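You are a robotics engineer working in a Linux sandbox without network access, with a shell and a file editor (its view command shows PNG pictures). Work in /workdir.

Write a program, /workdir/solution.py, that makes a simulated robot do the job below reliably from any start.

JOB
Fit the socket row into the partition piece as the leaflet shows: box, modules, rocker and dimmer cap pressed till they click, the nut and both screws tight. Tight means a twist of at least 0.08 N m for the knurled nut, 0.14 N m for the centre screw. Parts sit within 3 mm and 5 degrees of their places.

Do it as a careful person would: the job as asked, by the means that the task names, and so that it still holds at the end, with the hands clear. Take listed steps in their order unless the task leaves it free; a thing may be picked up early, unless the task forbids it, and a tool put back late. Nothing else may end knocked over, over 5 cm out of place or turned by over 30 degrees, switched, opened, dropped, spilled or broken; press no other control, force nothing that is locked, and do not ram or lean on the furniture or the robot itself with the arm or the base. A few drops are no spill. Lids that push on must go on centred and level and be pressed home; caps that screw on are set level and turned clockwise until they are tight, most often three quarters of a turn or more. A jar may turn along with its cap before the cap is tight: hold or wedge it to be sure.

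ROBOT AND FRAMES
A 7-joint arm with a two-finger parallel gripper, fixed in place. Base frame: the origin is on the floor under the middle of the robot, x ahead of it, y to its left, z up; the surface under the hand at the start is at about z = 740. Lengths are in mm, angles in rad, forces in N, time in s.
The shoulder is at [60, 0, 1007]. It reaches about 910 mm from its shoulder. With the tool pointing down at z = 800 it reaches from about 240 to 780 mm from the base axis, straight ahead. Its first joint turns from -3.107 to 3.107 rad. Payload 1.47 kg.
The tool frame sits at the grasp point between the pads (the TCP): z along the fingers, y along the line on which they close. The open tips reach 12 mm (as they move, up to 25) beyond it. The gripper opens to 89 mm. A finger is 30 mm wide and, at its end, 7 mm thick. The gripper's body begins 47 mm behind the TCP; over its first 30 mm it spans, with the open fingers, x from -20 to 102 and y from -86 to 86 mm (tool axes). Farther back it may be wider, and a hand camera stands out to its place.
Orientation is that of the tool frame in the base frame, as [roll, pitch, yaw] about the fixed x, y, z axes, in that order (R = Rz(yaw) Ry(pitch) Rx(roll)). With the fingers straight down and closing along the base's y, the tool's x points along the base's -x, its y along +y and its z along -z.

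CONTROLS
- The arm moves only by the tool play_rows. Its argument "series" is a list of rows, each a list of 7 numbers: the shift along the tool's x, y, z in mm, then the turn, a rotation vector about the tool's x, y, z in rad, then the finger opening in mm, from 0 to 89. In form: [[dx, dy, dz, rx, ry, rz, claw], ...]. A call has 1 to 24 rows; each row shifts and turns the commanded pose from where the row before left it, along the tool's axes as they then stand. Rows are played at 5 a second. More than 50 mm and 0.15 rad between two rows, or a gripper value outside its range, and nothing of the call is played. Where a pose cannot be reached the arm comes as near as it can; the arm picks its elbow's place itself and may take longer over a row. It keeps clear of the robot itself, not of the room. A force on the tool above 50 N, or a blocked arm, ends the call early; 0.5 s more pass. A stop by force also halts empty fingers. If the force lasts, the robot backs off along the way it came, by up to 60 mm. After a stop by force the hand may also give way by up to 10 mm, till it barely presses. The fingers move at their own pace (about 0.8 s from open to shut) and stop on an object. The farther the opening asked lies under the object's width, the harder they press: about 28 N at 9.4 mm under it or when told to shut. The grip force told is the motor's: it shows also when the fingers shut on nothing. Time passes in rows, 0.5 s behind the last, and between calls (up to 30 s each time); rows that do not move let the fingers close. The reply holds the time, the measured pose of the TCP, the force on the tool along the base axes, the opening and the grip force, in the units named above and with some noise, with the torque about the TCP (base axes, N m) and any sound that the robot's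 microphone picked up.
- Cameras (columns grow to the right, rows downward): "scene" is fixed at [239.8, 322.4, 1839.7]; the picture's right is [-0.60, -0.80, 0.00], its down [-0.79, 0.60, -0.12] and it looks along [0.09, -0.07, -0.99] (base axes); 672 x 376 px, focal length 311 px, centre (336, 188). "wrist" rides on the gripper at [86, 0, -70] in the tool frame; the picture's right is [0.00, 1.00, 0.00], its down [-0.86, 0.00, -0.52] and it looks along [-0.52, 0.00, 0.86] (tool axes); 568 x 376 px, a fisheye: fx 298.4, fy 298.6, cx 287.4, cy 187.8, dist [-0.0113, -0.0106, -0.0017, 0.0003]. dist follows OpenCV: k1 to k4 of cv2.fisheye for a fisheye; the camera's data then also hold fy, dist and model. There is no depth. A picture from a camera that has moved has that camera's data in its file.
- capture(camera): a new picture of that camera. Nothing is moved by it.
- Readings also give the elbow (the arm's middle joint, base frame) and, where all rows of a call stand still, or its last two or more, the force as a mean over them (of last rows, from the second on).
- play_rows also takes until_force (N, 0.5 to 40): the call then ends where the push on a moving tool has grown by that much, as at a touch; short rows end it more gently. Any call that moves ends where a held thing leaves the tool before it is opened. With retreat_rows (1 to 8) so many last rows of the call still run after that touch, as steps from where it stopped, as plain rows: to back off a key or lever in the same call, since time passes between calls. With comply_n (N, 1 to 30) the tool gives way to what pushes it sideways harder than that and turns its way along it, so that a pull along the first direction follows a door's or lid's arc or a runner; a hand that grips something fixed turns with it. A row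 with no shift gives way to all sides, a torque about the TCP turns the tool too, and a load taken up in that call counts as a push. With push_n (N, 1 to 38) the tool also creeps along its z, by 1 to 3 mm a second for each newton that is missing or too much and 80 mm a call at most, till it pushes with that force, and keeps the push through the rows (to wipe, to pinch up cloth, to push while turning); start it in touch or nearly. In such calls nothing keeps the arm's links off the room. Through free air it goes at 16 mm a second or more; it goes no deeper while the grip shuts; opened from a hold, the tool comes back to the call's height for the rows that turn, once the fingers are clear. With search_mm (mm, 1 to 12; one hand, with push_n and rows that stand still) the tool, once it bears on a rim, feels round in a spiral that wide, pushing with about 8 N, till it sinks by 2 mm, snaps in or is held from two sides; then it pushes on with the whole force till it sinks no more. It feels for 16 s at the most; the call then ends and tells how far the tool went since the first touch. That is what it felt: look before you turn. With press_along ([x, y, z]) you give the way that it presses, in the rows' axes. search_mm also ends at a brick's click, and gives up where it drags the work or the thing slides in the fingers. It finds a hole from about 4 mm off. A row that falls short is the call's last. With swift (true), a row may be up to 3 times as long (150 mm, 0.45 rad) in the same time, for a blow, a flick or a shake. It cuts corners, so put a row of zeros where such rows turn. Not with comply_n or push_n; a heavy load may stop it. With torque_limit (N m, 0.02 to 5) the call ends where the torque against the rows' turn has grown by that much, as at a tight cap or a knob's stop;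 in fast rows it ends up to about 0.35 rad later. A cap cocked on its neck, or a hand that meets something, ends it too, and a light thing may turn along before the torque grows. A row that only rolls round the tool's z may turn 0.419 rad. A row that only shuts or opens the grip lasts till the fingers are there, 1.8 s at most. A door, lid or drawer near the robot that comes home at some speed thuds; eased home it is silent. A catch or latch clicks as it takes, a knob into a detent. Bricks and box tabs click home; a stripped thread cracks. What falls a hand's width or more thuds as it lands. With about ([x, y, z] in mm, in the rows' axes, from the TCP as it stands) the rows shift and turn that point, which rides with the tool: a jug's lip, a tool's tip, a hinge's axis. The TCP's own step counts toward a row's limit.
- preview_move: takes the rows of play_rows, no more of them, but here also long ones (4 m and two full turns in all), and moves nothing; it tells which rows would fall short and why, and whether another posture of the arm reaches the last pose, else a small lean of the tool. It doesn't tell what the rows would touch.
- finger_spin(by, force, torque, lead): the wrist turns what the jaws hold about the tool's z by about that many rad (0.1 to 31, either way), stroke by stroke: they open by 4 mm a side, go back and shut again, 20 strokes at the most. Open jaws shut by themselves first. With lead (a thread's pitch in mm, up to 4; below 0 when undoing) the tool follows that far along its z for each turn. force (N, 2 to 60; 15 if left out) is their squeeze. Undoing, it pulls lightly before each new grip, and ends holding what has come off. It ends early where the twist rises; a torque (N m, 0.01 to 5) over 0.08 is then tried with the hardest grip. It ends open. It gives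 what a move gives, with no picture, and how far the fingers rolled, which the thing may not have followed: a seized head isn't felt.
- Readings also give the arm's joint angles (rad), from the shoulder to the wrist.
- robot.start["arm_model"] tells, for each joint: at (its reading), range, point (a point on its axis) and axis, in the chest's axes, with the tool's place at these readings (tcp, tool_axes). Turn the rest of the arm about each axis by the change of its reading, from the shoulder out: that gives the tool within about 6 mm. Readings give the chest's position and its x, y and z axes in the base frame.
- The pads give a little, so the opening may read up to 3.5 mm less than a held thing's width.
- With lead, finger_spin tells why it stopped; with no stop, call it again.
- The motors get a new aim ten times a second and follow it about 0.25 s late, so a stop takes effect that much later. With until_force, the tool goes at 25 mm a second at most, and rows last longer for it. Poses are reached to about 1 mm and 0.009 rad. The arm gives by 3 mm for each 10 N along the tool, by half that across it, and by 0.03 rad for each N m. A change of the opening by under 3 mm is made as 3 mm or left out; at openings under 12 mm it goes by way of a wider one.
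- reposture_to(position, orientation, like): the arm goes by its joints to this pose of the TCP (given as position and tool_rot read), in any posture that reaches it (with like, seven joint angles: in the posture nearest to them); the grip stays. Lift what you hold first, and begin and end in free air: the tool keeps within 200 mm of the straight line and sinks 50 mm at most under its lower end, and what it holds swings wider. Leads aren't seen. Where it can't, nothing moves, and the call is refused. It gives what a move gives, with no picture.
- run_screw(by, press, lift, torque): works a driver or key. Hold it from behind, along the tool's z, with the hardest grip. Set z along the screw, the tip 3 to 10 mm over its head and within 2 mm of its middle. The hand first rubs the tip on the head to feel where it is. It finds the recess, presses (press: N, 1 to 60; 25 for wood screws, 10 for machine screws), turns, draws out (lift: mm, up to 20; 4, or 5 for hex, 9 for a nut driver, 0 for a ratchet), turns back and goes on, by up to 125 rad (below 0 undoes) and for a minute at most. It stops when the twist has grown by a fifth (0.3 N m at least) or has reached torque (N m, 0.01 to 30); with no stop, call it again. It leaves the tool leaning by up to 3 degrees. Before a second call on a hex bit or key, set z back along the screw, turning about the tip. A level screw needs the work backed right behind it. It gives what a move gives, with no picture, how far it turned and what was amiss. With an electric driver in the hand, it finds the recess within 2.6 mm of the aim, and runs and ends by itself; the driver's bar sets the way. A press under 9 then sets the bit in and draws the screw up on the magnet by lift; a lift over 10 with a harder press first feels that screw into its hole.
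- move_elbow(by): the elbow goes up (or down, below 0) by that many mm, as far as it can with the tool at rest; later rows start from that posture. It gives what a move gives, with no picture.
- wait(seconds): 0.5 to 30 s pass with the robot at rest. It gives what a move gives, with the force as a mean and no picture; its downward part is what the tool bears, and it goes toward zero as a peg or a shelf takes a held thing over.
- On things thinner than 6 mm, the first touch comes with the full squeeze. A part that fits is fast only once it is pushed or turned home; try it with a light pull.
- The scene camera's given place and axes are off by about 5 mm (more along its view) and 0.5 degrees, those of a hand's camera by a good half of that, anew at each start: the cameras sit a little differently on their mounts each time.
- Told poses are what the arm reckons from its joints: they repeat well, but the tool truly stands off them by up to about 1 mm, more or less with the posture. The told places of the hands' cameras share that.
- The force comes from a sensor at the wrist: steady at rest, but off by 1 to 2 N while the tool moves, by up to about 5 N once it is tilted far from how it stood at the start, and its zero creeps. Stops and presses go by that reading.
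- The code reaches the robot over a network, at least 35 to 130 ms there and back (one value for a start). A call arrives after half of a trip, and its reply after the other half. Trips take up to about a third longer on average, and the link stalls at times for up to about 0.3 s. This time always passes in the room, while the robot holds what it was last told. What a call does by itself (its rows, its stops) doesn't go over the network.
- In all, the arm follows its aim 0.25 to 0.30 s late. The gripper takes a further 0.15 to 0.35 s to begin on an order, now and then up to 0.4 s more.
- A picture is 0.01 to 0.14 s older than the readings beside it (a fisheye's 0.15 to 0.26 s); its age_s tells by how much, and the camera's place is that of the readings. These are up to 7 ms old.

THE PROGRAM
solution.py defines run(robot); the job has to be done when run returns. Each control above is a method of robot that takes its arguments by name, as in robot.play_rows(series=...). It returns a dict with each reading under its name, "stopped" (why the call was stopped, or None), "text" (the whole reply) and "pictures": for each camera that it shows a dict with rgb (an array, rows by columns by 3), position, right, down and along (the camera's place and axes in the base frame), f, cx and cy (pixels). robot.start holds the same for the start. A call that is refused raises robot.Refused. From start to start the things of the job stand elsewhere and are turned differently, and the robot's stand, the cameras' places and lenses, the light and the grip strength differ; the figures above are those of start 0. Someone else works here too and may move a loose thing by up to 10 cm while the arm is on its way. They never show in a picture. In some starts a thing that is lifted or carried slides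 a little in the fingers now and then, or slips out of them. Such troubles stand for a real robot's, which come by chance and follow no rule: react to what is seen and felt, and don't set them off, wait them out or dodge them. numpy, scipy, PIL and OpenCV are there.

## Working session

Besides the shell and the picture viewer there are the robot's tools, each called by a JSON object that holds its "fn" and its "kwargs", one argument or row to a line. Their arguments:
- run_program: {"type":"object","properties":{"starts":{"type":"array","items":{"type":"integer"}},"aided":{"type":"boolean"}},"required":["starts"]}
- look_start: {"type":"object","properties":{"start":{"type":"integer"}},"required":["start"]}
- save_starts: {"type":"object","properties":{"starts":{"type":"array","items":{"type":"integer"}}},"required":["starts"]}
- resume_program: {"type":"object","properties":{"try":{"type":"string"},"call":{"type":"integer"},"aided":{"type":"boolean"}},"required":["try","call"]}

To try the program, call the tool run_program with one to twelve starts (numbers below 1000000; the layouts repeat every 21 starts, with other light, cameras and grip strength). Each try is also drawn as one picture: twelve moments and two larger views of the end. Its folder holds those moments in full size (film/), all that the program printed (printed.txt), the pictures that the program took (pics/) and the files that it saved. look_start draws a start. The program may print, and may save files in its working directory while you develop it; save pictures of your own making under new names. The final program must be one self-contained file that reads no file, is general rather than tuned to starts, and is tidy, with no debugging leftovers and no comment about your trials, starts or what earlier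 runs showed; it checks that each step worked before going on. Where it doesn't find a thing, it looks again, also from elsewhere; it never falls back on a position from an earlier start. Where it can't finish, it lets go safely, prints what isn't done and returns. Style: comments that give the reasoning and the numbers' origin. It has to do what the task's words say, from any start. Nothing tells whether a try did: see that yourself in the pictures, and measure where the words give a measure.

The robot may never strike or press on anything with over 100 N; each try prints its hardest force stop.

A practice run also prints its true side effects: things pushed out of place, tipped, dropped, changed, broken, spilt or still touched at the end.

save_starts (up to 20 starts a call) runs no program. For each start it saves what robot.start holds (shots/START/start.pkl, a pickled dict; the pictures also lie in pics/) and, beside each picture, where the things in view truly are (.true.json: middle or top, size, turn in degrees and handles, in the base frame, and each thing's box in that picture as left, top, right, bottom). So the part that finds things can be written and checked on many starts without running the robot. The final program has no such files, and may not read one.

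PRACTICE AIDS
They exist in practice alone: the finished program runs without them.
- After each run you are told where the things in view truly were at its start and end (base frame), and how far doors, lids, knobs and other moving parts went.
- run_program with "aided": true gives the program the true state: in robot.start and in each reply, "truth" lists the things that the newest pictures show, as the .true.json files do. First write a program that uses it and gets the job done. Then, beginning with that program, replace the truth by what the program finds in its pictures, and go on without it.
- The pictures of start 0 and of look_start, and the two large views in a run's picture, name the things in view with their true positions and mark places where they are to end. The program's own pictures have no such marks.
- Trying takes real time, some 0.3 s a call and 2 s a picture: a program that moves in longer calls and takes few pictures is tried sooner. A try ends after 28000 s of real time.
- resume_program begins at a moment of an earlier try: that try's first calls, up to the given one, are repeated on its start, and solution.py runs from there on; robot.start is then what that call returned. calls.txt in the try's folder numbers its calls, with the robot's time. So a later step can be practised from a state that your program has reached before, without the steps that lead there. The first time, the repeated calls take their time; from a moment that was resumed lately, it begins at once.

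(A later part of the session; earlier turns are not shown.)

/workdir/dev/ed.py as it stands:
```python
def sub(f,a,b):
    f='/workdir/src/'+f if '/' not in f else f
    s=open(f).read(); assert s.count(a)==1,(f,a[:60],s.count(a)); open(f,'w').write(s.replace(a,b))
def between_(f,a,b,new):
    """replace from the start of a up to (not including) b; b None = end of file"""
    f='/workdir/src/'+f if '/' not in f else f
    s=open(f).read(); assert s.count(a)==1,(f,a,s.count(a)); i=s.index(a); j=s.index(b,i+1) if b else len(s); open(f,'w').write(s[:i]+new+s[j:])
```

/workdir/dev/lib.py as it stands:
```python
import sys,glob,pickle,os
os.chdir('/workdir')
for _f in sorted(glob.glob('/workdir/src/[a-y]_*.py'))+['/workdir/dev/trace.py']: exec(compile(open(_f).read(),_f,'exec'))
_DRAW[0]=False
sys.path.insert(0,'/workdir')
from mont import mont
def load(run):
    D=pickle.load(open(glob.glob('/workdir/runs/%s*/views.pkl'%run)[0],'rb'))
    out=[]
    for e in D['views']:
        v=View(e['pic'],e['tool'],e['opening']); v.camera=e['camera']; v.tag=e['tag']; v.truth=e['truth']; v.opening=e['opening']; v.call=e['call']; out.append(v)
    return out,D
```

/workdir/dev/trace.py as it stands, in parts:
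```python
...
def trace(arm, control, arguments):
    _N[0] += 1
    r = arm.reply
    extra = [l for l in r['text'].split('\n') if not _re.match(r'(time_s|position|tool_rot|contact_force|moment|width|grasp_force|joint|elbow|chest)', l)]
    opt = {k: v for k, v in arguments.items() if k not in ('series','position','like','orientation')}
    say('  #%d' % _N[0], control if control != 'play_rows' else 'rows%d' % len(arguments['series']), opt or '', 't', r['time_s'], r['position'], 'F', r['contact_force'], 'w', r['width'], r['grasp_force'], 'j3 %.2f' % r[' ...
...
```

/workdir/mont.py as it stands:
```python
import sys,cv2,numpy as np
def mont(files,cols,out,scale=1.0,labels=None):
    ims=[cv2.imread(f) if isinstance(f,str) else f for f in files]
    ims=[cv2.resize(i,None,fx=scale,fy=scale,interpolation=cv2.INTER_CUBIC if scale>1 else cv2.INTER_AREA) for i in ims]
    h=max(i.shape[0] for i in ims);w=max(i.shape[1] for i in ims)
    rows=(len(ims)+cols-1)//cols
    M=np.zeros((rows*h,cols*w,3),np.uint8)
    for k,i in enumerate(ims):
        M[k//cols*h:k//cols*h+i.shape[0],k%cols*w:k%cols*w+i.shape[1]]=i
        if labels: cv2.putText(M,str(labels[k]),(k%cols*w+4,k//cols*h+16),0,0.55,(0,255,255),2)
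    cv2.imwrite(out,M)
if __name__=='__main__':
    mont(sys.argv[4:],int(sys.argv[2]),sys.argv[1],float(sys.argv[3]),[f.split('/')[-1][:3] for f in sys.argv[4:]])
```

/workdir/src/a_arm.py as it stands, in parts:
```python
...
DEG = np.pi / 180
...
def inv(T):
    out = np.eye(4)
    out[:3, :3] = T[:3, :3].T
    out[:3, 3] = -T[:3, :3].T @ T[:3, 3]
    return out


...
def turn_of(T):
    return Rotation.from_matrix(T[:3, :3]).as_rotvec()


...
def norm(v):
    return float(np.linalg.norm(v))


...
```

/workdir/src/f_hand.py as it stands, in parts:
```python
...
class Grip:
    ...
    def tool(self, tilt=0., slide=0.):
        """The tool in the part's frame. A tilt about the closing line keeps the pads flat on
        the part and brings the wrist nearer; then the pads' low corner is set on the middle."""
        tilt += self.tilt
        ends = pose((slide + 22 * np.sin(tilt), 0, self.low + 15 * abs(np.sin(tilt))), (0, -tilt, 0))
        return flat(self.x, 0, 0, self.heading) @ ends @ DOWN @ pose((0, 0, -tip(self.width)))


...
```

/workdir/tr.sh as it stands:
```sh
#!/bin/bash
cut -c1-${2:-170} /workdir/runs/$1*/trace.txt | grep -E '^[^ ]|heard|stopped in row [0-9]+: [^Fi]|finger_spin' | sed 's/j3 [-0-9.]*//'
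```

```bash
cd /workdir && cat > dev/holds.py <<'E'
import sys,re,glob,numpy as np
for f in sorted(glob.glob('/workdir/runs/%s*/trace.txt'%sys.argv[1])):
    out=[];cur=None
    for l in open(f):
        if l.startswith('grip '):
            cur=[l[5:l.index(' heading')],[], '' if 'True' in l else '~'];out.append(cur)
        elif l.startswith('in hand') and cur:
            cur[1].append([float(x) for x in re.findall(r'-?\d+\.?\d*',l)])
        elif 'TROUBLE a thing slipped' in l and cur: cur[2]+='!SLIP'
    s=[]
    for n,v,t in out:
        if v:
            v=np.array(v); d=v-v[0]; k=np.abs(d[:,:3]).max(1).argmax()
            if np.abs(d[k,:3]).max()>1.3: t+=' moved%s'%d[k].round(1).tolist()
            t+=' z%.0f'%v[0,2]
        s.append(''.join(w[:3] for w in n.split())+t)
    print(f.split('/')[3],' | '.join(s))
E
python3 dev/holds.py 037; python3 dev/holds.py 035
```

```text
037_start22 cap z32 | box z44 | powmod z53 | datmod z52 | swimod z53 | dimmod moved[0.6, -0.3, 4.3, -1.2, 1.5, -0.0] z53 | fra~ | fra | fra z19 | soccov z30 | datcov moved[-0.0, 1.3, 0.1, -0.1, 0.0, 0.1] z29 | firscr | secscr | dri~ z198 | dri~ moved[2.6, 0.5, 0.3, -0.4, 0.5, 0.1] z198
037_start23 nut z28 | box z44 | powmod z53 | datmod moved[2.4, 1.1, -0.2, -0.1, 0.4, 0.0] z53 | swimod moved[1.7, 1.5, 0.3, -0.2, 0.3, -0.1] z52 | dimmod z53 | fra~ | fra!SLIP | fra moved[-0.9, -2.0, -0.0, 0.2, -0.2, 0.0] z19 | soccov z29 | datcov z29 | firscr | secscr | dri~ moved[-3.1, 0.9, -0.7, 0.5, -1.0, -0.1] z196 | roc moved[-2.5, -1.4, -0.3, -0.0, -0.1, 0.4] z29 | roc z28 | roc moved[2.0, -0.1, -0.4, -1.8, -1.9, -0.1] z29 | dimcov moved[-1.8, -1.6, 2.0, 2.6, -0.1, -0.0] z28 | nut z27 | cap z33
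037_start27 roc z29 | secscr~ | box z44 | powmod z54 | datmod z53 | swimod z53 | dimmod moved[-1.4, 1.1, 0.1, 0.1, -0.2, 0.1] z53 | fra~ | fra moved[-0.5, -1.4, -0.2, 0.0, -0.2, 0.0] z19 | soccov z29 | datcov~ | datcov moved[-1.6, -1.2, -0.4, -0.0, -0.5, 0.1] z29 | firscr | secscr | secscr | dri~ z191 | roc z29 | dimcov z27 | nut z27 | cap z32
037_start30 cap z33 | firscr~ | box z44 | powmod~!SLIP | powmod z53 | datmod!SLIP z53
037_start32 dimmod~ | box | box | box moved[0.2, 0.0, -1.6, 0.6, -0.6, -0.0] z44 | box moved[-0.0, -0.1, -1.8, 0.6, -0.6, -0.1] z44 | box z44 | box z44
037_start33 nut z27 | box z44 | powmod | powmod | powmod!SLIP z53
037_start36 box z44 | powmod z53 | datmod moved[1.6, 0.6, -0.4, -0.1, 0.2, -0.0] z53 | swimod~ | swimod z53 | dimmod!SLIP | dimmod!SLIP z53
037_start39 firscr~ | box moved[3.3, 0.1, -0.4, 0.7, 0.9, 0.6] z44 | powmod z53 | datmod~ | datmod z53 | swimod | swimod | swimod moved[-0.1, -1.8, -0.9, 0.0, 0.0, -0.1] z53 | dimmod!SLIP
035_start1 
035_start14 
035_start15 
```

```bash
cd /workdir && awk '/^grip dimmer module/{p=1} p{print} /== saved the dimmer module/{exit}' runs/037_start22/trace.txt | cut -c1-170 | sed 's/j3 [-0-9.]*//' | head -40; cat > dev/c24.py <<'E'
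from lib import *
V,D=load('037_start23')
C=[inv(v.tool)@v.told for v in V]; c0=np.median([c[:3,3] for c in C],0)
d=np.array([norm(c[:3,3]-c0) for c in C]); print(np.sort(d)[::-1][:25].round(1), np.median(d)); print([v.data.get('age_s') for v in V[:8]])
E
cd dev; python3 c24.py
```

```text
grip dimmer module heading 270.0 lean 0.0 opening 62.0 True
  #195 rows3  t 292.9 [496.1, -43.9, 919.7] F [0.0, -0.5, -0.1] w 88.9 0.0  
  #196 reposture_to  t 294.5 [335.6, -258.6, 883.5] F [0.1, -0.4, 0.1] w 88.9 0.0  
  #197 rows1  t 295.3 [335.6, -258.6, 883.4] F [0.2, -0.4, 0.0] w 88.9 0.0  
  #198 capture 41 None
   fit 32 ['dimmer module'] [ 336.15 -259.5   740.35] [ 0.05 -0.   85.29] share 0.98 n 137 miss 0.25
   squared 0.9050494
  #199 rows3  t 297.2 [335.6, -258.6, 883.4] F [0.2, -0.4, 0.1] w 62.0 0.1  
  #200 rows1  t 298.0 [336.4, -259.4, 868.9] F [-0.1, -0.4, 0.2] w 62.0 0.0  
  #201 rows13 {'until_force': 6} t 301.6 [336.0, -259.2, 793.4] F [0.1, -0.4, 0.3] w 62.0 0.0  
  #202 rows3  t 303.4 [336.0, -259.2, 793.4] F [0.2, -0.4, 0.2] w 46.0 27.7  
  #203 rows4  t 304.8 [335.7, -259.6, 883.0] F [-0.3, -0.6, -0.7] w 46.0 27.7  
  #204 rows1  t 305.5 [336.1, -259.6, 882.8] F [-0.1, -0.5, -0.8] w 46.0 28.0  
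  #205 capture 42 dimmer module
   fit 33 ['dimmer module'] [ 336.55 -259.3   829.56] [ 0.12  0.04 85.46] share 0.81 n 118 miss 0.18
in hand [ 0.42 -0.32 53.24] [  0.1   -0.06 -90.16]
  #206 reposture_to  t 307.8 [493.0, -117.1, 906.1] F [-0.2, -0.5, -0.9] w 46.0 26.5  
  #207 rows1  t 309.4 [494.4, -116.1, 906.3] F [0.0, -0.5, -0.9] w 46.0 26.8  
  #208 capture 43 dimmer module
   fit 34 ['dimmer module'] [ 496.05 -116.49  853.2 ] [ 0.35  0.25 89.38] share 0.45 n 119 miss 0.32
   fit 35 ['dimmer module'] [ 495.29 -115.37  848.75] [-0.98 -1.39 89.68] share 0.74 n 108 miss 0.14
   fit 36 ['dimmer module'] [ 495.82 -115.33  849.06] [-0.34 -0.75 89.59] share 0.68 n 106 miss 0.15
   fit 37 ['dimmer module'] [ 498.69 -115.42  848.71] [-1.12 -1.51 89.69] share 0.41 n 109 miss 0.24
   fit 38 ['dimmer module'] [ 499.1  -116.9   843.38] [-2.94 -2.99 89.64] share 0.27 n 108 miss 0.28
in hand [ 1.   -0.64 57.55] [ -1.13   1.42 -90.2 ]
   fit 39 ['partition'] [495.16  -8.12 740.33] [  0.     0.06 -90.13] share 0.97 n 115 miss 0.18
  #209 rows1 {'until_force': 8} t 311.7 [495.4, -115.3, 869.9] F [0.2, -0.4, -0.6] w 45.6 26.5  
  #210 rows19 {'until_force': 5} t 316.2 [496.3, -115.4, 836.4] F [0.0, -0.6, 0.3] w 45.6 26.7  stopped in row 19: FORCE
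landed 0.5872581070702836 [106.09   1.25  38.54]
  #211 rows1  t 317.0 [496.2, -115.3, 836.4] F [0.0, -0.5, 0.4] w 45.6 26.4  
  #212 capture 44 dimmer module
   fit 40 ['dimmer module'] [ 496.19 -114.99  779.05] [ 0.08 -0.2  89.79] share 0.83 n 120 miss 0.27
in hand [ 1.59 -0.4  57.33] [ -1.11   1.53 -90.3 ]
  #213 rows3  t 318.3 [496.6, -115.7, 836.2] F [-4.7, 0.6, 10.4] w 45.6 26.1  
  #214 rows3  t 319.4 [496.5, -115.7, 836.1] F [-5.4, 1.0, 16.9] w 45.6 26.5  
  #215 rows3  t 320.6 [496.0, -115.7, 835.0] F [-8.8, 1.8, 25.1] w 45.6 26.5  heard: snap
  #216 rows4  t 322.0 [496.1, -115.8, 835.3] F [5.3, -2.3, -6.7] w 45.6 26.8  
  #217 rows2  t 323.0 [496.2, -115.8, 835.3] F [-2.7, -0.2, 1.2] w 45.6 26.2  
  #218 rows3  t 324.6 [497.1, -116.2, 834.5] F [-0.1, -0.3, 0.1] w 55.0 0.1  
  #219 rows3  t 325.8 [496.4, -115.9, 924.6] F [-0.2, -0.2, -0.2] w 55.0 0.1  
[2.1 2.  1.9 1.8 1.8 1.7 1.7 1.7 1.7 1.6 1.6 1.5 1.4 1.4 1.4 1.4 1.4 1.3 1.2 1.2 1.2 1.2 1.2 1.1 1.1] 0.550289682872091
[0.233, 0.21, 0.224, 0.227, 0.222, 0.224, 0.205, 0.202]
```

```bash
cd /workdir && cat > dev/lastv.py <<'E'
from lib import *
# lastv.py out run:index ...   montage of saved views
ims=[];lab=[]
for a in sys.argv[1:]:
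    run,idx=a.split(':'); V,D=load(run)
    for i in idx.split(','): ims.append(V[int(i)].data['rgb'][...,::-1].copy()); lab.append(run+':'+i)
mont(ims,2 if len(ims)<=4 else 3,'v/a.png',1.0,lab)
E
for s in 30 33 36 39 23; do echo $s; grep -A7 "TROUBLE a thing slipped" runs/037_start$s/trace.txt | grep capture; done
```

```text
30
  #190 capture 38 None
  #243 capture 49 None
33
  #174 capture 38 None
36
  #209 capture 41 None
  #235 capture 47 None
39
  #256 capture 50 None
23
  #272 capture 52 None
```

```bash
cd /workdir/dev && python3 lastv.py 037_start30:38,49 037_start33:38 037_start36:41,47 037_start39:50; cat > c25.py <<'E'
from lib import *
import re
V,D=load('037_start23')
C0=inv(V[0].tool)@V[0].told
L=[l for l in open('runs/037_start23/trace.txt') if l.startswith('  #')]
pos={}
for l in L:
    m=re.match(r'  #(\d+) (\S+).* t ([\d.]+) \[(.*?)\]',l)
    if m: pos[int(m[1])]=(m[2],float(m[3]),np.array(eval(m[4])))
c0=np.median([(inv(v.tool)@v.told)[:3,3] for v in V],0); print(c0)
for v in V[:50:3]:
    t=v.told[:3,3]-v.tool[:3,:3]@c0
    n=pos.get(v.call+1); print(v.call,pos[v.call-2][0],pos[v.call-2][2]-v.tool[:3,3],'cam',t-v.tool[:3,3], 'turn',turn_of(inv(C0)@inv(v.tool)@v.told)/DEG, 'next',n and n[0], n and n[2]-v.tool[:3,3])
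E
python3 c25.py
```

```text
[ 87.11   0.21 -68.53]
4 reposture_to [-0.1  0.1  0.2] cam [-0.67 -0.23 -0.78] turn [-0.  0. -0.] next reposture_to [-178.   344.3 -160.6]
13 reposture_to [-0.6 -0.9 -0.3] cam [ 0.2   0.22 -0.21] turn [ 0.01 -0.    0.05] next reposture_to [ -96.3 -166.   -19.3]
22 reposture_to [-0.2  0.4  0. ] cam [-0.59  0.51 -0.4 ] turn [0.03 0.02 0.1 ] next reposture_to [  1.4 221.5  -0.3]
31 reposture_to [ 0.  -0.1  0. ] cam [-0.09 -0.75 -0.76] turn [-0.02 -0.04  0.04] next reposture_to [  -6.5 -229.6   -0.8]
40 reposture_to [ 0.  -1.1  0.3] cam [-0.04  0.67 -0.72] turn [-0.03  0.02 -0.01] next reposture_to [-156.2  303.4 -101.7]
49 reposture_to [0.  0.1 0. ] cam [ 0.44 -0.91 -0.15] turn [ 0.01 -0.    0.06] next reposture_to [-0.1  0.3  0. ]
64 reposture_to [-0.7  1.  -0.3] cam [ 0.45  0.93 -0.48] turn [-0.01 -0.08 -0.05] next reposture_to [200.8 200.    1.6]
81 reposture_to [0.1 0.  0.3] cam [-0.37  0.47 -0.38] turn [0.   0.01 0.09] next reposture_to [ -1.1 131.3   0.5]
95 rows4 [0.2 0.  0.6] cam [ 0.33 -0.1   0.  ] turn [-0.    0.03  0.01] next reposture_to [-138.  -239.1    0.2]
114 reposture_to [ 0.  -0.1  0.3] cam [-0.01  0.02 -0.03] turn [0.06 0.01 0.03] next rows2 [ -0.2   0.  -40.4]
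134 reposture_to [ 0.6 -1.2  0.8] cam [ 0.36 -0.26 -0.33] turn [-0.01 -0.01 -0.03] next rows3 [0.  0.1 0. ]
148 rows19 [0. 0. 0.] cam [0.19 0.05 0.07] turn [ 0.04  0.05 -0.05] next rows3 [ 0.4  0.3 -0.2]
169 rows4 [0.  0.3 0.3] cam [ 1.98  0.16 -0.15] turn [-0.13  0.06  0.03] next reposture_to [185.8 399.1  23. ]
187 rows3 [0. 0. 0.] cam [ 0.05 -0.28 -0.05] turn [-0.    0.01  0.06] next rows3 [0. 0. 0.]
201 reposture_to [0.8 0.7 0.5] cam [-0.09 -0.17  0.4 ] turn [0.02 0.03 0.01] next rows2 [ -1.4   1.4 -40.3]
219 reposture_to [ 1.2 -0.2  0.3] cam [-0.1   0.15  0.21] turn [ 0.05 -0.02  0.03] next rows3 [0.  0.  0.1]
233 rows19 [0.  0.1 0. ] cam [ 0.23 -0.    0.  ] turn [-0.02 -0.03  0.02] next rows3 [ 0.2 -0.1 -0.1]
```

View /workdir/v/a.png

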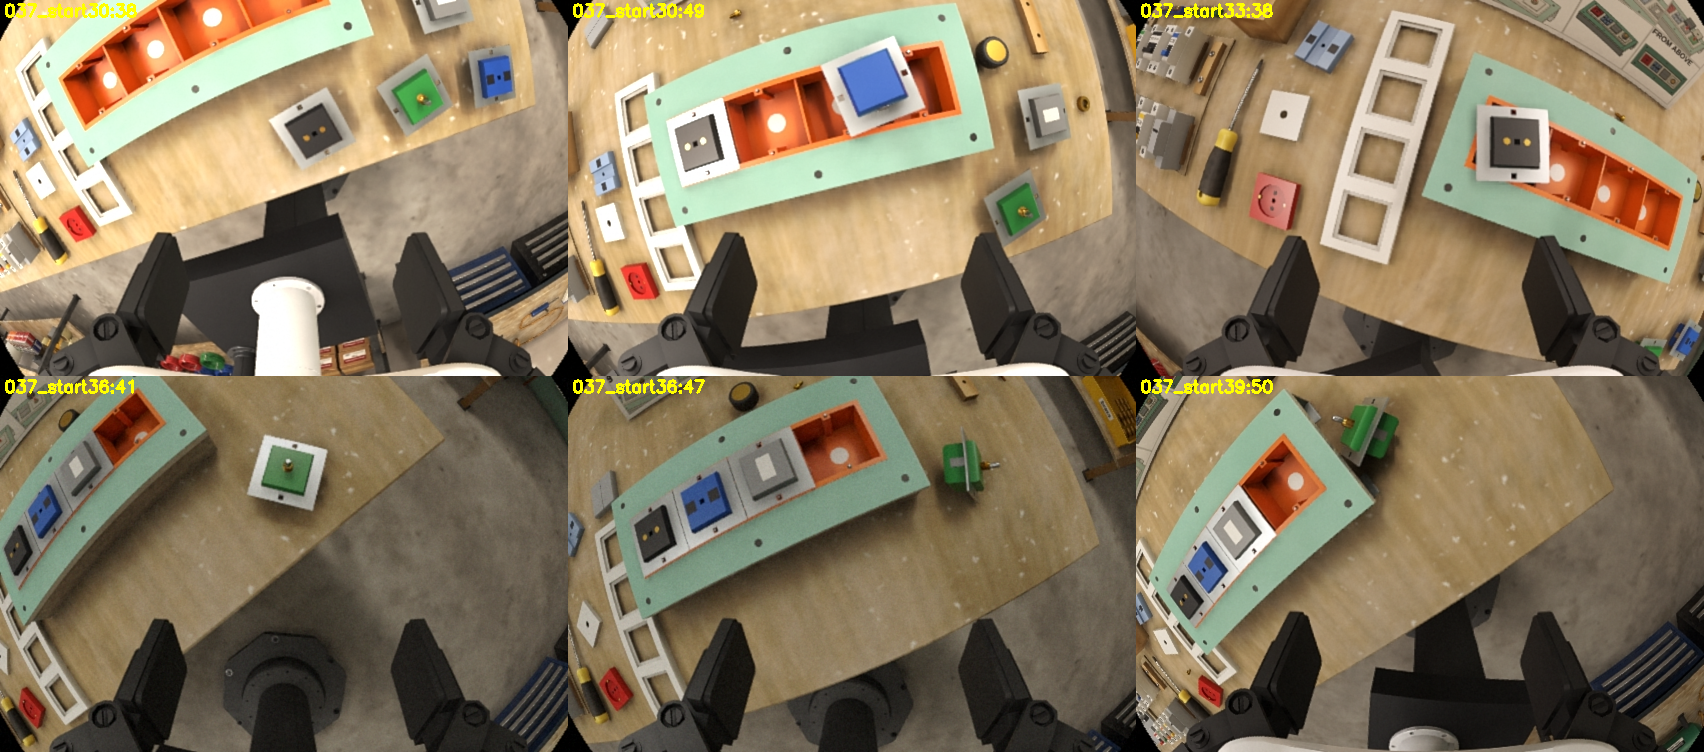

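```bash
cd /workdir
awk '/== saved the data cover at/{p=1} p{print}' runs/037_start22/trace.txt | cut -c1-200 | sed 's/j3 [-0-9.]*//; s/stops so far: 1, the hardest at 159 N//' | grep -v "rows1  t\|^   fit\|capture" | head -75
```

```text
== saved the data cover at call 311
grip first screw heading 0.0 lean 0.0 opening 25.0 True
  #312 rows3  t 458.2 [494.2, 27.1, 929.6] F [-0.1, -0.5, -0.1] w 88.9 0.0  
  #313 reposture_to  t 461.6 [588.6, -365.8, 856.4] F [-0.1, -0.5, -0.2] w 88.9 0.0  
   screw fit [ 579.24 -360.56  740.3 ] -38.57733128414639 [np.float64(0.968), np.float64(0.823)] 1.0348005
  #316 rows3  t 465.1 [588.3, -367.3, 856.5] F [-0.1, -0.6, -0.1] w 24.6 0.1  
  #318 rows13 {'until_force': 6} t 469.5 [588.4, -367.9, 766.2] F [-0.2, -0.5, 0.1] w 24.6 0.0  
  #319 rows3  t 471.3 [588.4, -367.9, 766.1] F [-0.1, -0.4, 0.0] w 9.0 27.5  
  #320 rows4  t 472.8 [588.0, -367.6, 855.8] F [-0.3, -0.4, 0.0] w 9.0 28.1  
  #323 reposture_to  t 477.3 [457.8, 41.1, 1119.9] F [-0.2, -0.4, -0.2] w 9.0 28.0  
  #324 reposture_to  t 479.2 [494.6, 43.8, 896.8] F [-0.4, -0.2, -1.9] w 9.0 27.4  
  #325 rows2 {'until_force': 8} t 481.5 [494.7, 43.8, 854.2] F [-0.3, -0.2, -1.8] w 9.0 28.4  
  #326 rows8 {'until_force': 5} t 482.9 [495.2, 44.1, 850.0] F [-0.2, -0.2, -0.7] w 9.0 28.0  stopped in row 4: FORCE
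landed 7.885972274304208 [-30.67   0.05  92.2 ]
  #327 rows2 {'push_n': 10, 'press_along': [-0.9719017791563576, 5.551115123125783e-17, 0.23538677038590522], 'search_mm': 3} t 492.0 [496.3, 46.7, 842.4] F [-0.8, -0.5, -0.1] w 9.4 28.3   | th
searched 0.2859722743041857 [-32.84   1.11  85.16]
  #328 rows3  t 493.0 [495.9, 47.6, 843.2] F [-0.9, 1.0, -1.4] w 17.6 1.1   |  | stopped in row 1: the force on the tool passed its limit at 159 N (the read
  #329 rows2  t 494.5 [496.4, 46.7, 894.1] F [-0.4, -0.2, -2.0] w 18.7 0.1  
  #330 reposture_to  t 498.3 [459.3, 22.6, 1120.5] F [-0.4, -0.7, -0.3] w 18.7 0.1  
  #331 reposture_to  t 500.5 [480.8, 24.0, 875.7] F [-0.4, -0.5, -0.2] w 18.7 0.0  
== saved the data cover's screw at call 333
grip second screw heading 0.0 lean 0.0 opening 25.0 True
  #334 rows3  t 503.4 [481.0, 23.9, 875.8] F [-0.2, -0.5, -0.4] w 88.9 0.0   | 
  #335 reposture_to  t 505.9 [288.1, -328.9, 1120.5] F [-0.4, -0.8, -0.1] w 88.9 0.0  
  #336 reposture_to  t 507.6 [294.1, -336.9, 856.4] F [-0.4, -0.3, -0.1] w 88.9 0.1  
   screw fit [ 291.5  -325.71  740.3 ] -81.3931761333706 [np.float64(0.974), np.float64(0.798)] 1.2222395
  #339 rows3  t 510.9 [294.2, -336.7, 856.3] F [-0.2, -0.6, -0.1] w 25.0 0.0   | 
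  #341 rows13 {'until_force': 6} t 515.2 [293.2, -336.8, 766.2] F [-0.3, -0.5, 0.1] w 25.0 0.0  
  #342 rows3  t 517.0 [293.2, -336.7, 766.2] F [-0.2, -0.6, 0.1] w 9.4 27.6   | 
  #343 rows4  t 518.4 [293.0, -336.9, 856.0] F [-0.4, -0.4, -0.2] w 9.4 28.3  
  #346 reposture_to  t 522.5 [446.1, 102.8, 1120.8] F [-0.3, -0.6, -0.3] w 9.4 27.8  
  #347 reposture_to  t 524.3 [495.6, 115.1, 896.8] F [-0.5, -0.5, -2.1] w 9.4 27.2  
  #348 rows2 {'until_force': 8} t 526.6 [495.4, 115.0, 853.2] F [-0.4, -0.3, -1.9] w 9.4 27.9  
  #349 rows8 {'until_force': 5} t 529.0 [495.1, 115.3, 841.3] F [-0.2, -0.3, -1.2] w 9.4 28.3   | stopped in row 8: FORCE
landed -0.2430764878664604 [-101.61   -0.22   84.09]
  #350 rows3  t 530.6 [495.2, 115.5, 842.4] F [-0.7, -0.5, 1.1] w 17.2 0.0   | 
  #351 rows2  t 531.6 [495.3, 115.8, 891.1] F [-0.4, -0.4, -2.2] w 17.9 0.1  
  #352 reposture_to  t 535.4 [451.2, 83.4, 1120.8] F [-0.2, -0.6, -0.4] w 17.9 0.1  
  #353 reposture_to  t 537.6 [480.5, 90.4, 875.1] F [-0.1, -0.4, -0.2] w 17.9 0.0  
== saved the socket cover's screw at call 355
grip driver heading 270.0 lean 6.000000000000026 opening 58 False
  #356 rows3  t 541.5 [480.4, 89.9, 875.2] F [-0.2, -0.5, -0.2] w 88.9 0.0   | 
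  #357 reposture_to  t 543.7 [368.8, 253.6, 1120.7] F [0.0, -0.7, -0.4] w 88.9 0.0  
  #358 reposture_to  t 545.8 [585.6, 431.1, 1029.2] F [-0.5, -0.8, 0.3] w 88.9 0.2  
  #361 rows3  t 548.6 [586.0, 431.4, 1028.9] F [-0.5, -0.6, -0.4] w 57.7 0.1   | 
  #363 rows13 {'until_force': 6} t 553.1 [585.0, 428.7, 938.0] F [-0.2, -0.4, -0.2] w 57.7 0.1  
  #364 rows3  t 554.9 [584.9, 428.8, 938.1] F [-0.3, -0.5, -0.2] w 42.5 28.0   | 
  #365 rows4  t 556.4 [585.4, 428.7, 1028.8] F [-0.3, -0.5, -3.2] w 42.5 26.9  
  #366 reposture_to  t 558.8 [485.5, 26.3, 1049.0] F [-0.4, -0.5, -3.6] w 42.5 27.2  
in hand [-12.02  -1.32 197.75] [  5.18  -4.57 -89.72]
  #369 rows6 {'until_force': 4} t 561.6 [486.1, 27.0, 1023.5] F [-0.2, -0.4, -3.3] w 42.5 26.5  
  #370 rows12 {'until_force': 3} t 564.6 [486.0, 27.0, 1013.1] F [-0.3, -0.4, -3.4] w 42.5 27.2  
bit touch (0, 0) [-36.05  -0.22  74.87] -5.728672496934479
  #371 rows3  t 565.8 [485.6, 26.9, 1020.8] F [-0.4, -0.3, -3.6] w 42.1 27.2  
  #372 rows2 {'until_force': 4} t 566.7 [485.0, 29.6, 1024.3] F [-0.3, -0.6, -3.6] w 42.1 27.2  
  #373 rows12 {'until_force': 3} t 569.7 [484.9, 27.7, 1012.4] F [-0.2, -0.5, -3.3] w 42.1 26.9  
bit touch (np.float64(-0.8322936730942848), np.float64(1.8185948536513634)) [-36.75  -1.32  74.17] -6.428672496934524
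  #374 rows3  t 570.9 [484.5, 27.8, 1021.7] F [-0.3, -0.5, -3.7] w 42.1 26.8  
  #375 rows2 {'until_force': 4} t 571.9 [483.6, 27.0, 1024.3] F [-0.1, -0.5, -3.6] w 42.1 27.1  
  #376 rows12 {'until_force': 3} t 574.9 [483.5, 27.1, 1013.1] F [-0.2, -0.6, -3.3] w 42.1 26.6  
bit touch (np.float64(-1.9910961790008663), np.float64(0.1885099625169708)) [-36.14  -2.72  74.87] -5.728672496934479
  #377 rows3  t 576.1 [483.0, 27.1, 1021.2] F [-0.1, -0.6, -3.5] w 42.1 27.2  
  #378 rows2 {'until_force': 4} t 577.0 [483.4, 25.2, 1024.1] F [-0.2, -0.6, -3.5] w 42.1 26.5  
  #379 rows12 {'until_force': 3} t 580.0 [484.8, 24.9, 1013.2] F [-0.2, -0.6, -3.3] w 42.1 27.1  
bit touch (np.float64(-1.1588025059065827), np.float64(-1.6300848911343924)) [-33.95  -1.41  74.97] -5.628672496934456
  #380 rows3  t 581.2 [484.6, 24.9, 1022.6] F [-0.1, -0.6, -3.6] w 42.1 27.2  
  #381 rows2 {'until_force': 4} t 582.2 [484.8, 25.2, 1024.9] F [-0.3, -0.6, -3.6] w 42.1 27.0  
  #382 rows12 {'until_force': 3} t 585.2 [487.3, 24.8, 1013.7] F [-0.1, -0.6, -3.4] w 42.1 26.6  
bit touch (np.float64(0.8322936730942846), np.float64(-1.8185948536513634)) [-33.86   1.09  75.47] -5.128672496934456
  #383 rows3  t 586.4 [487.3, 24.8, 1022.1] F [-0.4, -0.6, -3.7] w 42.1 26.5  
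  #384 rows2 {'until_force': 4} t 587.3 [486.7, 27.1, 1025.4] F [-0.3, -0.6, -3.4] w 42.1 26.7  
  #385 rows12 {'until_force': 3} t 590.3 [487.3, 27.0, 1014.0] F [-0.2, -0.8, -3.5] w 42.1 26.7  
bit touch (np.float64(1.9910961790008663), np.float64(-0.18850996251697105)) [-36.06   1.08  75.77] -4.828672496934502
  #386 rows3  t 591.5 [487.6, 27.1, 1022.4] F [-0.2, -0.5, -3.6] w 42.1 26.7  
  #387 rows2 {'until_force': 4} t 592.5 [485.5, 28.9, 1025.8] F [-0.2, -0.8, -3.6] w 42.1 26.5  
```

```bash
cd /workdir && grep -A2 "#327 " runs/037_start22/trace.txt | cut -c130-700; grep "#333\|#355\|#310\|#311" runs/037_start22/trace.txt | cut -c1-80; for s in 23 27; do grep -A22 "^grip .* screw.*True" runs/037_start$s/trace.txt | grep "^landed\|^searched\|^grip" ; done; cd dev; python3 - <<'E'
from lib import *
ims=[]
for run in ('037_start22','037_start23','037_start27'):
    V,D=load(run); L=open('runs/%s/trace.txt'%run).read()
    import re
    for c in re.findall(r"screw at call (\d+)",L):
        v=[v for v in V if v.call==int(c)][0]; ims.append(cv2.resize(v.data['rgb'][98:278,150:420,::-1],None,fx=2,fy=2,interpolation=cv2.INTER_CUBIC))
mont(ims,3,'v/a.png')
E
```

```text
92.0 [496.3, 46.7, 842.4] F [-0.8, -0.5, -0.1] w 9.4 28.3 j3 0.00  | the tool went since the first touch: [1.3, 2.8, -6.8] | stopped in row 2: it sank and bears again, or is held from two sides; the commanded pose is now the measured one

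ped in row 1: the force on the tool passed its limit at 159 N (the readings are from after the stop); the commanded pose is now the measured one
  #310 rows1  t 456.9 [494.2, 27.1, 929.5] F [-0.1, -0.6, -0.2] w 88.9 0.0 j3 0.
  #311 capture 62 None
  #333 capture 65 None
  #355 capture 68 None
grip first screw heading 0.0 lean 0.0 opening 25.0 True
landed 7.617103987588621 [-30.32  -0.11  91.9 ]
searched 0.7171039875885299 [-31.5   -1.43  84.5 ]
grip second screw heading 0.0 lean 0.0 opening 19.0 True
landed 7.098110764379612 [-101.81    0.4    91.41]
searched 0.19811076437952124 [-99.22  -0.49  84.89]
grip first screw heading 0.0 lean 0.0 opening 25.0 True
landed 7.5443084082119185 [-30.86  -0.03  91.83]
searched 0.44430840821200945 [-34.38  -0.24  84.85]
grip second screw heading 0.0 lean 0.0 opening 25.0 True
grip second screw heading 0.0 lean 0.0 opening 25.0 True
landed 0.6463028940396498 [-102.15    0.61   84.98]
```

View /workdir/v/a.png

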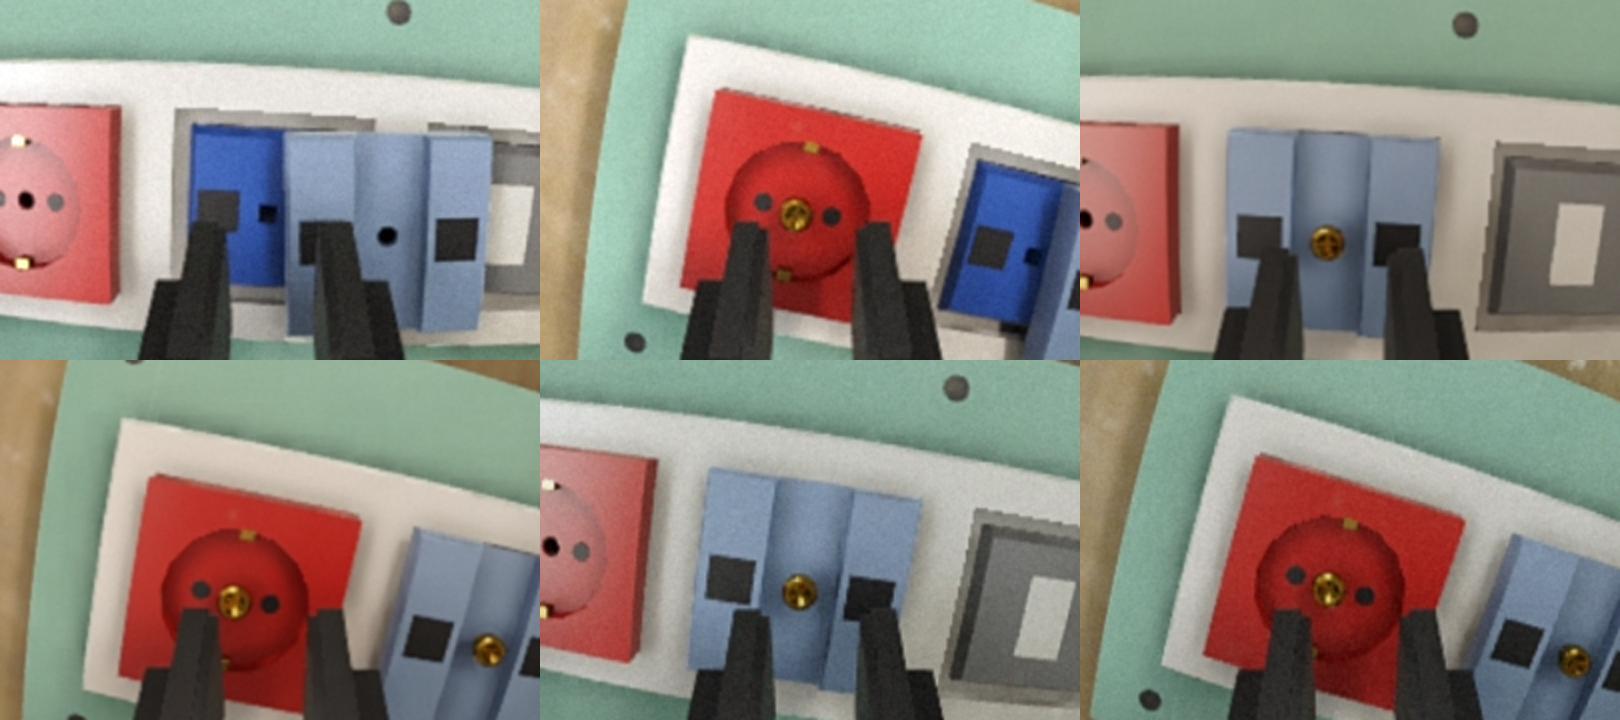

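```bash
cd /workdir; wc -l src/*.py dev/*.py; cat build.sh tr.sh
```

```text
   257 src/a_arm.py
   215 src/b_shapes.py
   167 src/c_vision.py
    56 src/d_screw.py
   127 src/d_survey.py
   258 src/e_bench.py
   192 src/f_hand.py
   135 src/g_take.py
   252 src/h_job.py
    30 dev/aid.py
    33 dev/ba.py
    92 dev/base.py
     7 dev/c1.py
    10 dev/c10.py
    22 dev/c11.py
     9 dev/c12.py
    10 dev/c13.py
    12 dev/c14.py
    12 dev/c15.py
    18 dev/c16.py
    14 dev/c17.py
    20 dev/c18.py
    13 dev/c19.py
    10 dev/c2.py
    17 dev/c20.py
    16 dev/c21.py
    10 dev/c22.py
    12 dev/c23.py
     4 dev/c24.py
    13 dev/c25.py
     3 dev/c3.py
    12 dev/c4.py
    12 dev/c5.py
    14 dev/c6.py
     9 dev/c7.py
    10 dev/c8.py
    13 dev/c9.py
     7 dev/ed.py
    26 dev/h2.py
    17 dev/holds.py
     7 dev/lastv.py
    12 dev/lib.py
    24 dev/m1.py
    32 dev/m2.py
    11 dev/m3.py
    36 dev/m4.py
    19 dev/m5.py
     8 dev/m6.py
    13 dev/m7.py
     9 dev/m8.py
    12 dev/m9.py
    39 dev/meas.py
     6 dev/mk.py
    38 dev/plan.py
    11 dev/sum18.py
    29 dev/sv.py
    18 dev/t1.py
    37 dev/t2.py
    12 dev/t3.py
    16 dev/t4.py
    24 dev/t5.py
     5 dev/t6.py
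    12 dev/t7.py
    12 dev/t8.py
    36 dev/trace.py
    81 dev/vis.py
  2725 total
#!/bin/bash
# build.sh main.py : development build with tracing
cd /workdir; cat src/[a-y]_*.py dev/trace.py dev/aid.py "$@" > solution.py
#!/bin/bash
cut -c1-${2:-170} /workdir/runs/$1*/trace.txt | grep -E '^[^ ]|heard|stopped in row [0-9]+: [^Fi]|finger_spin' | sed 's/j3 [-0-9.]*//'
```

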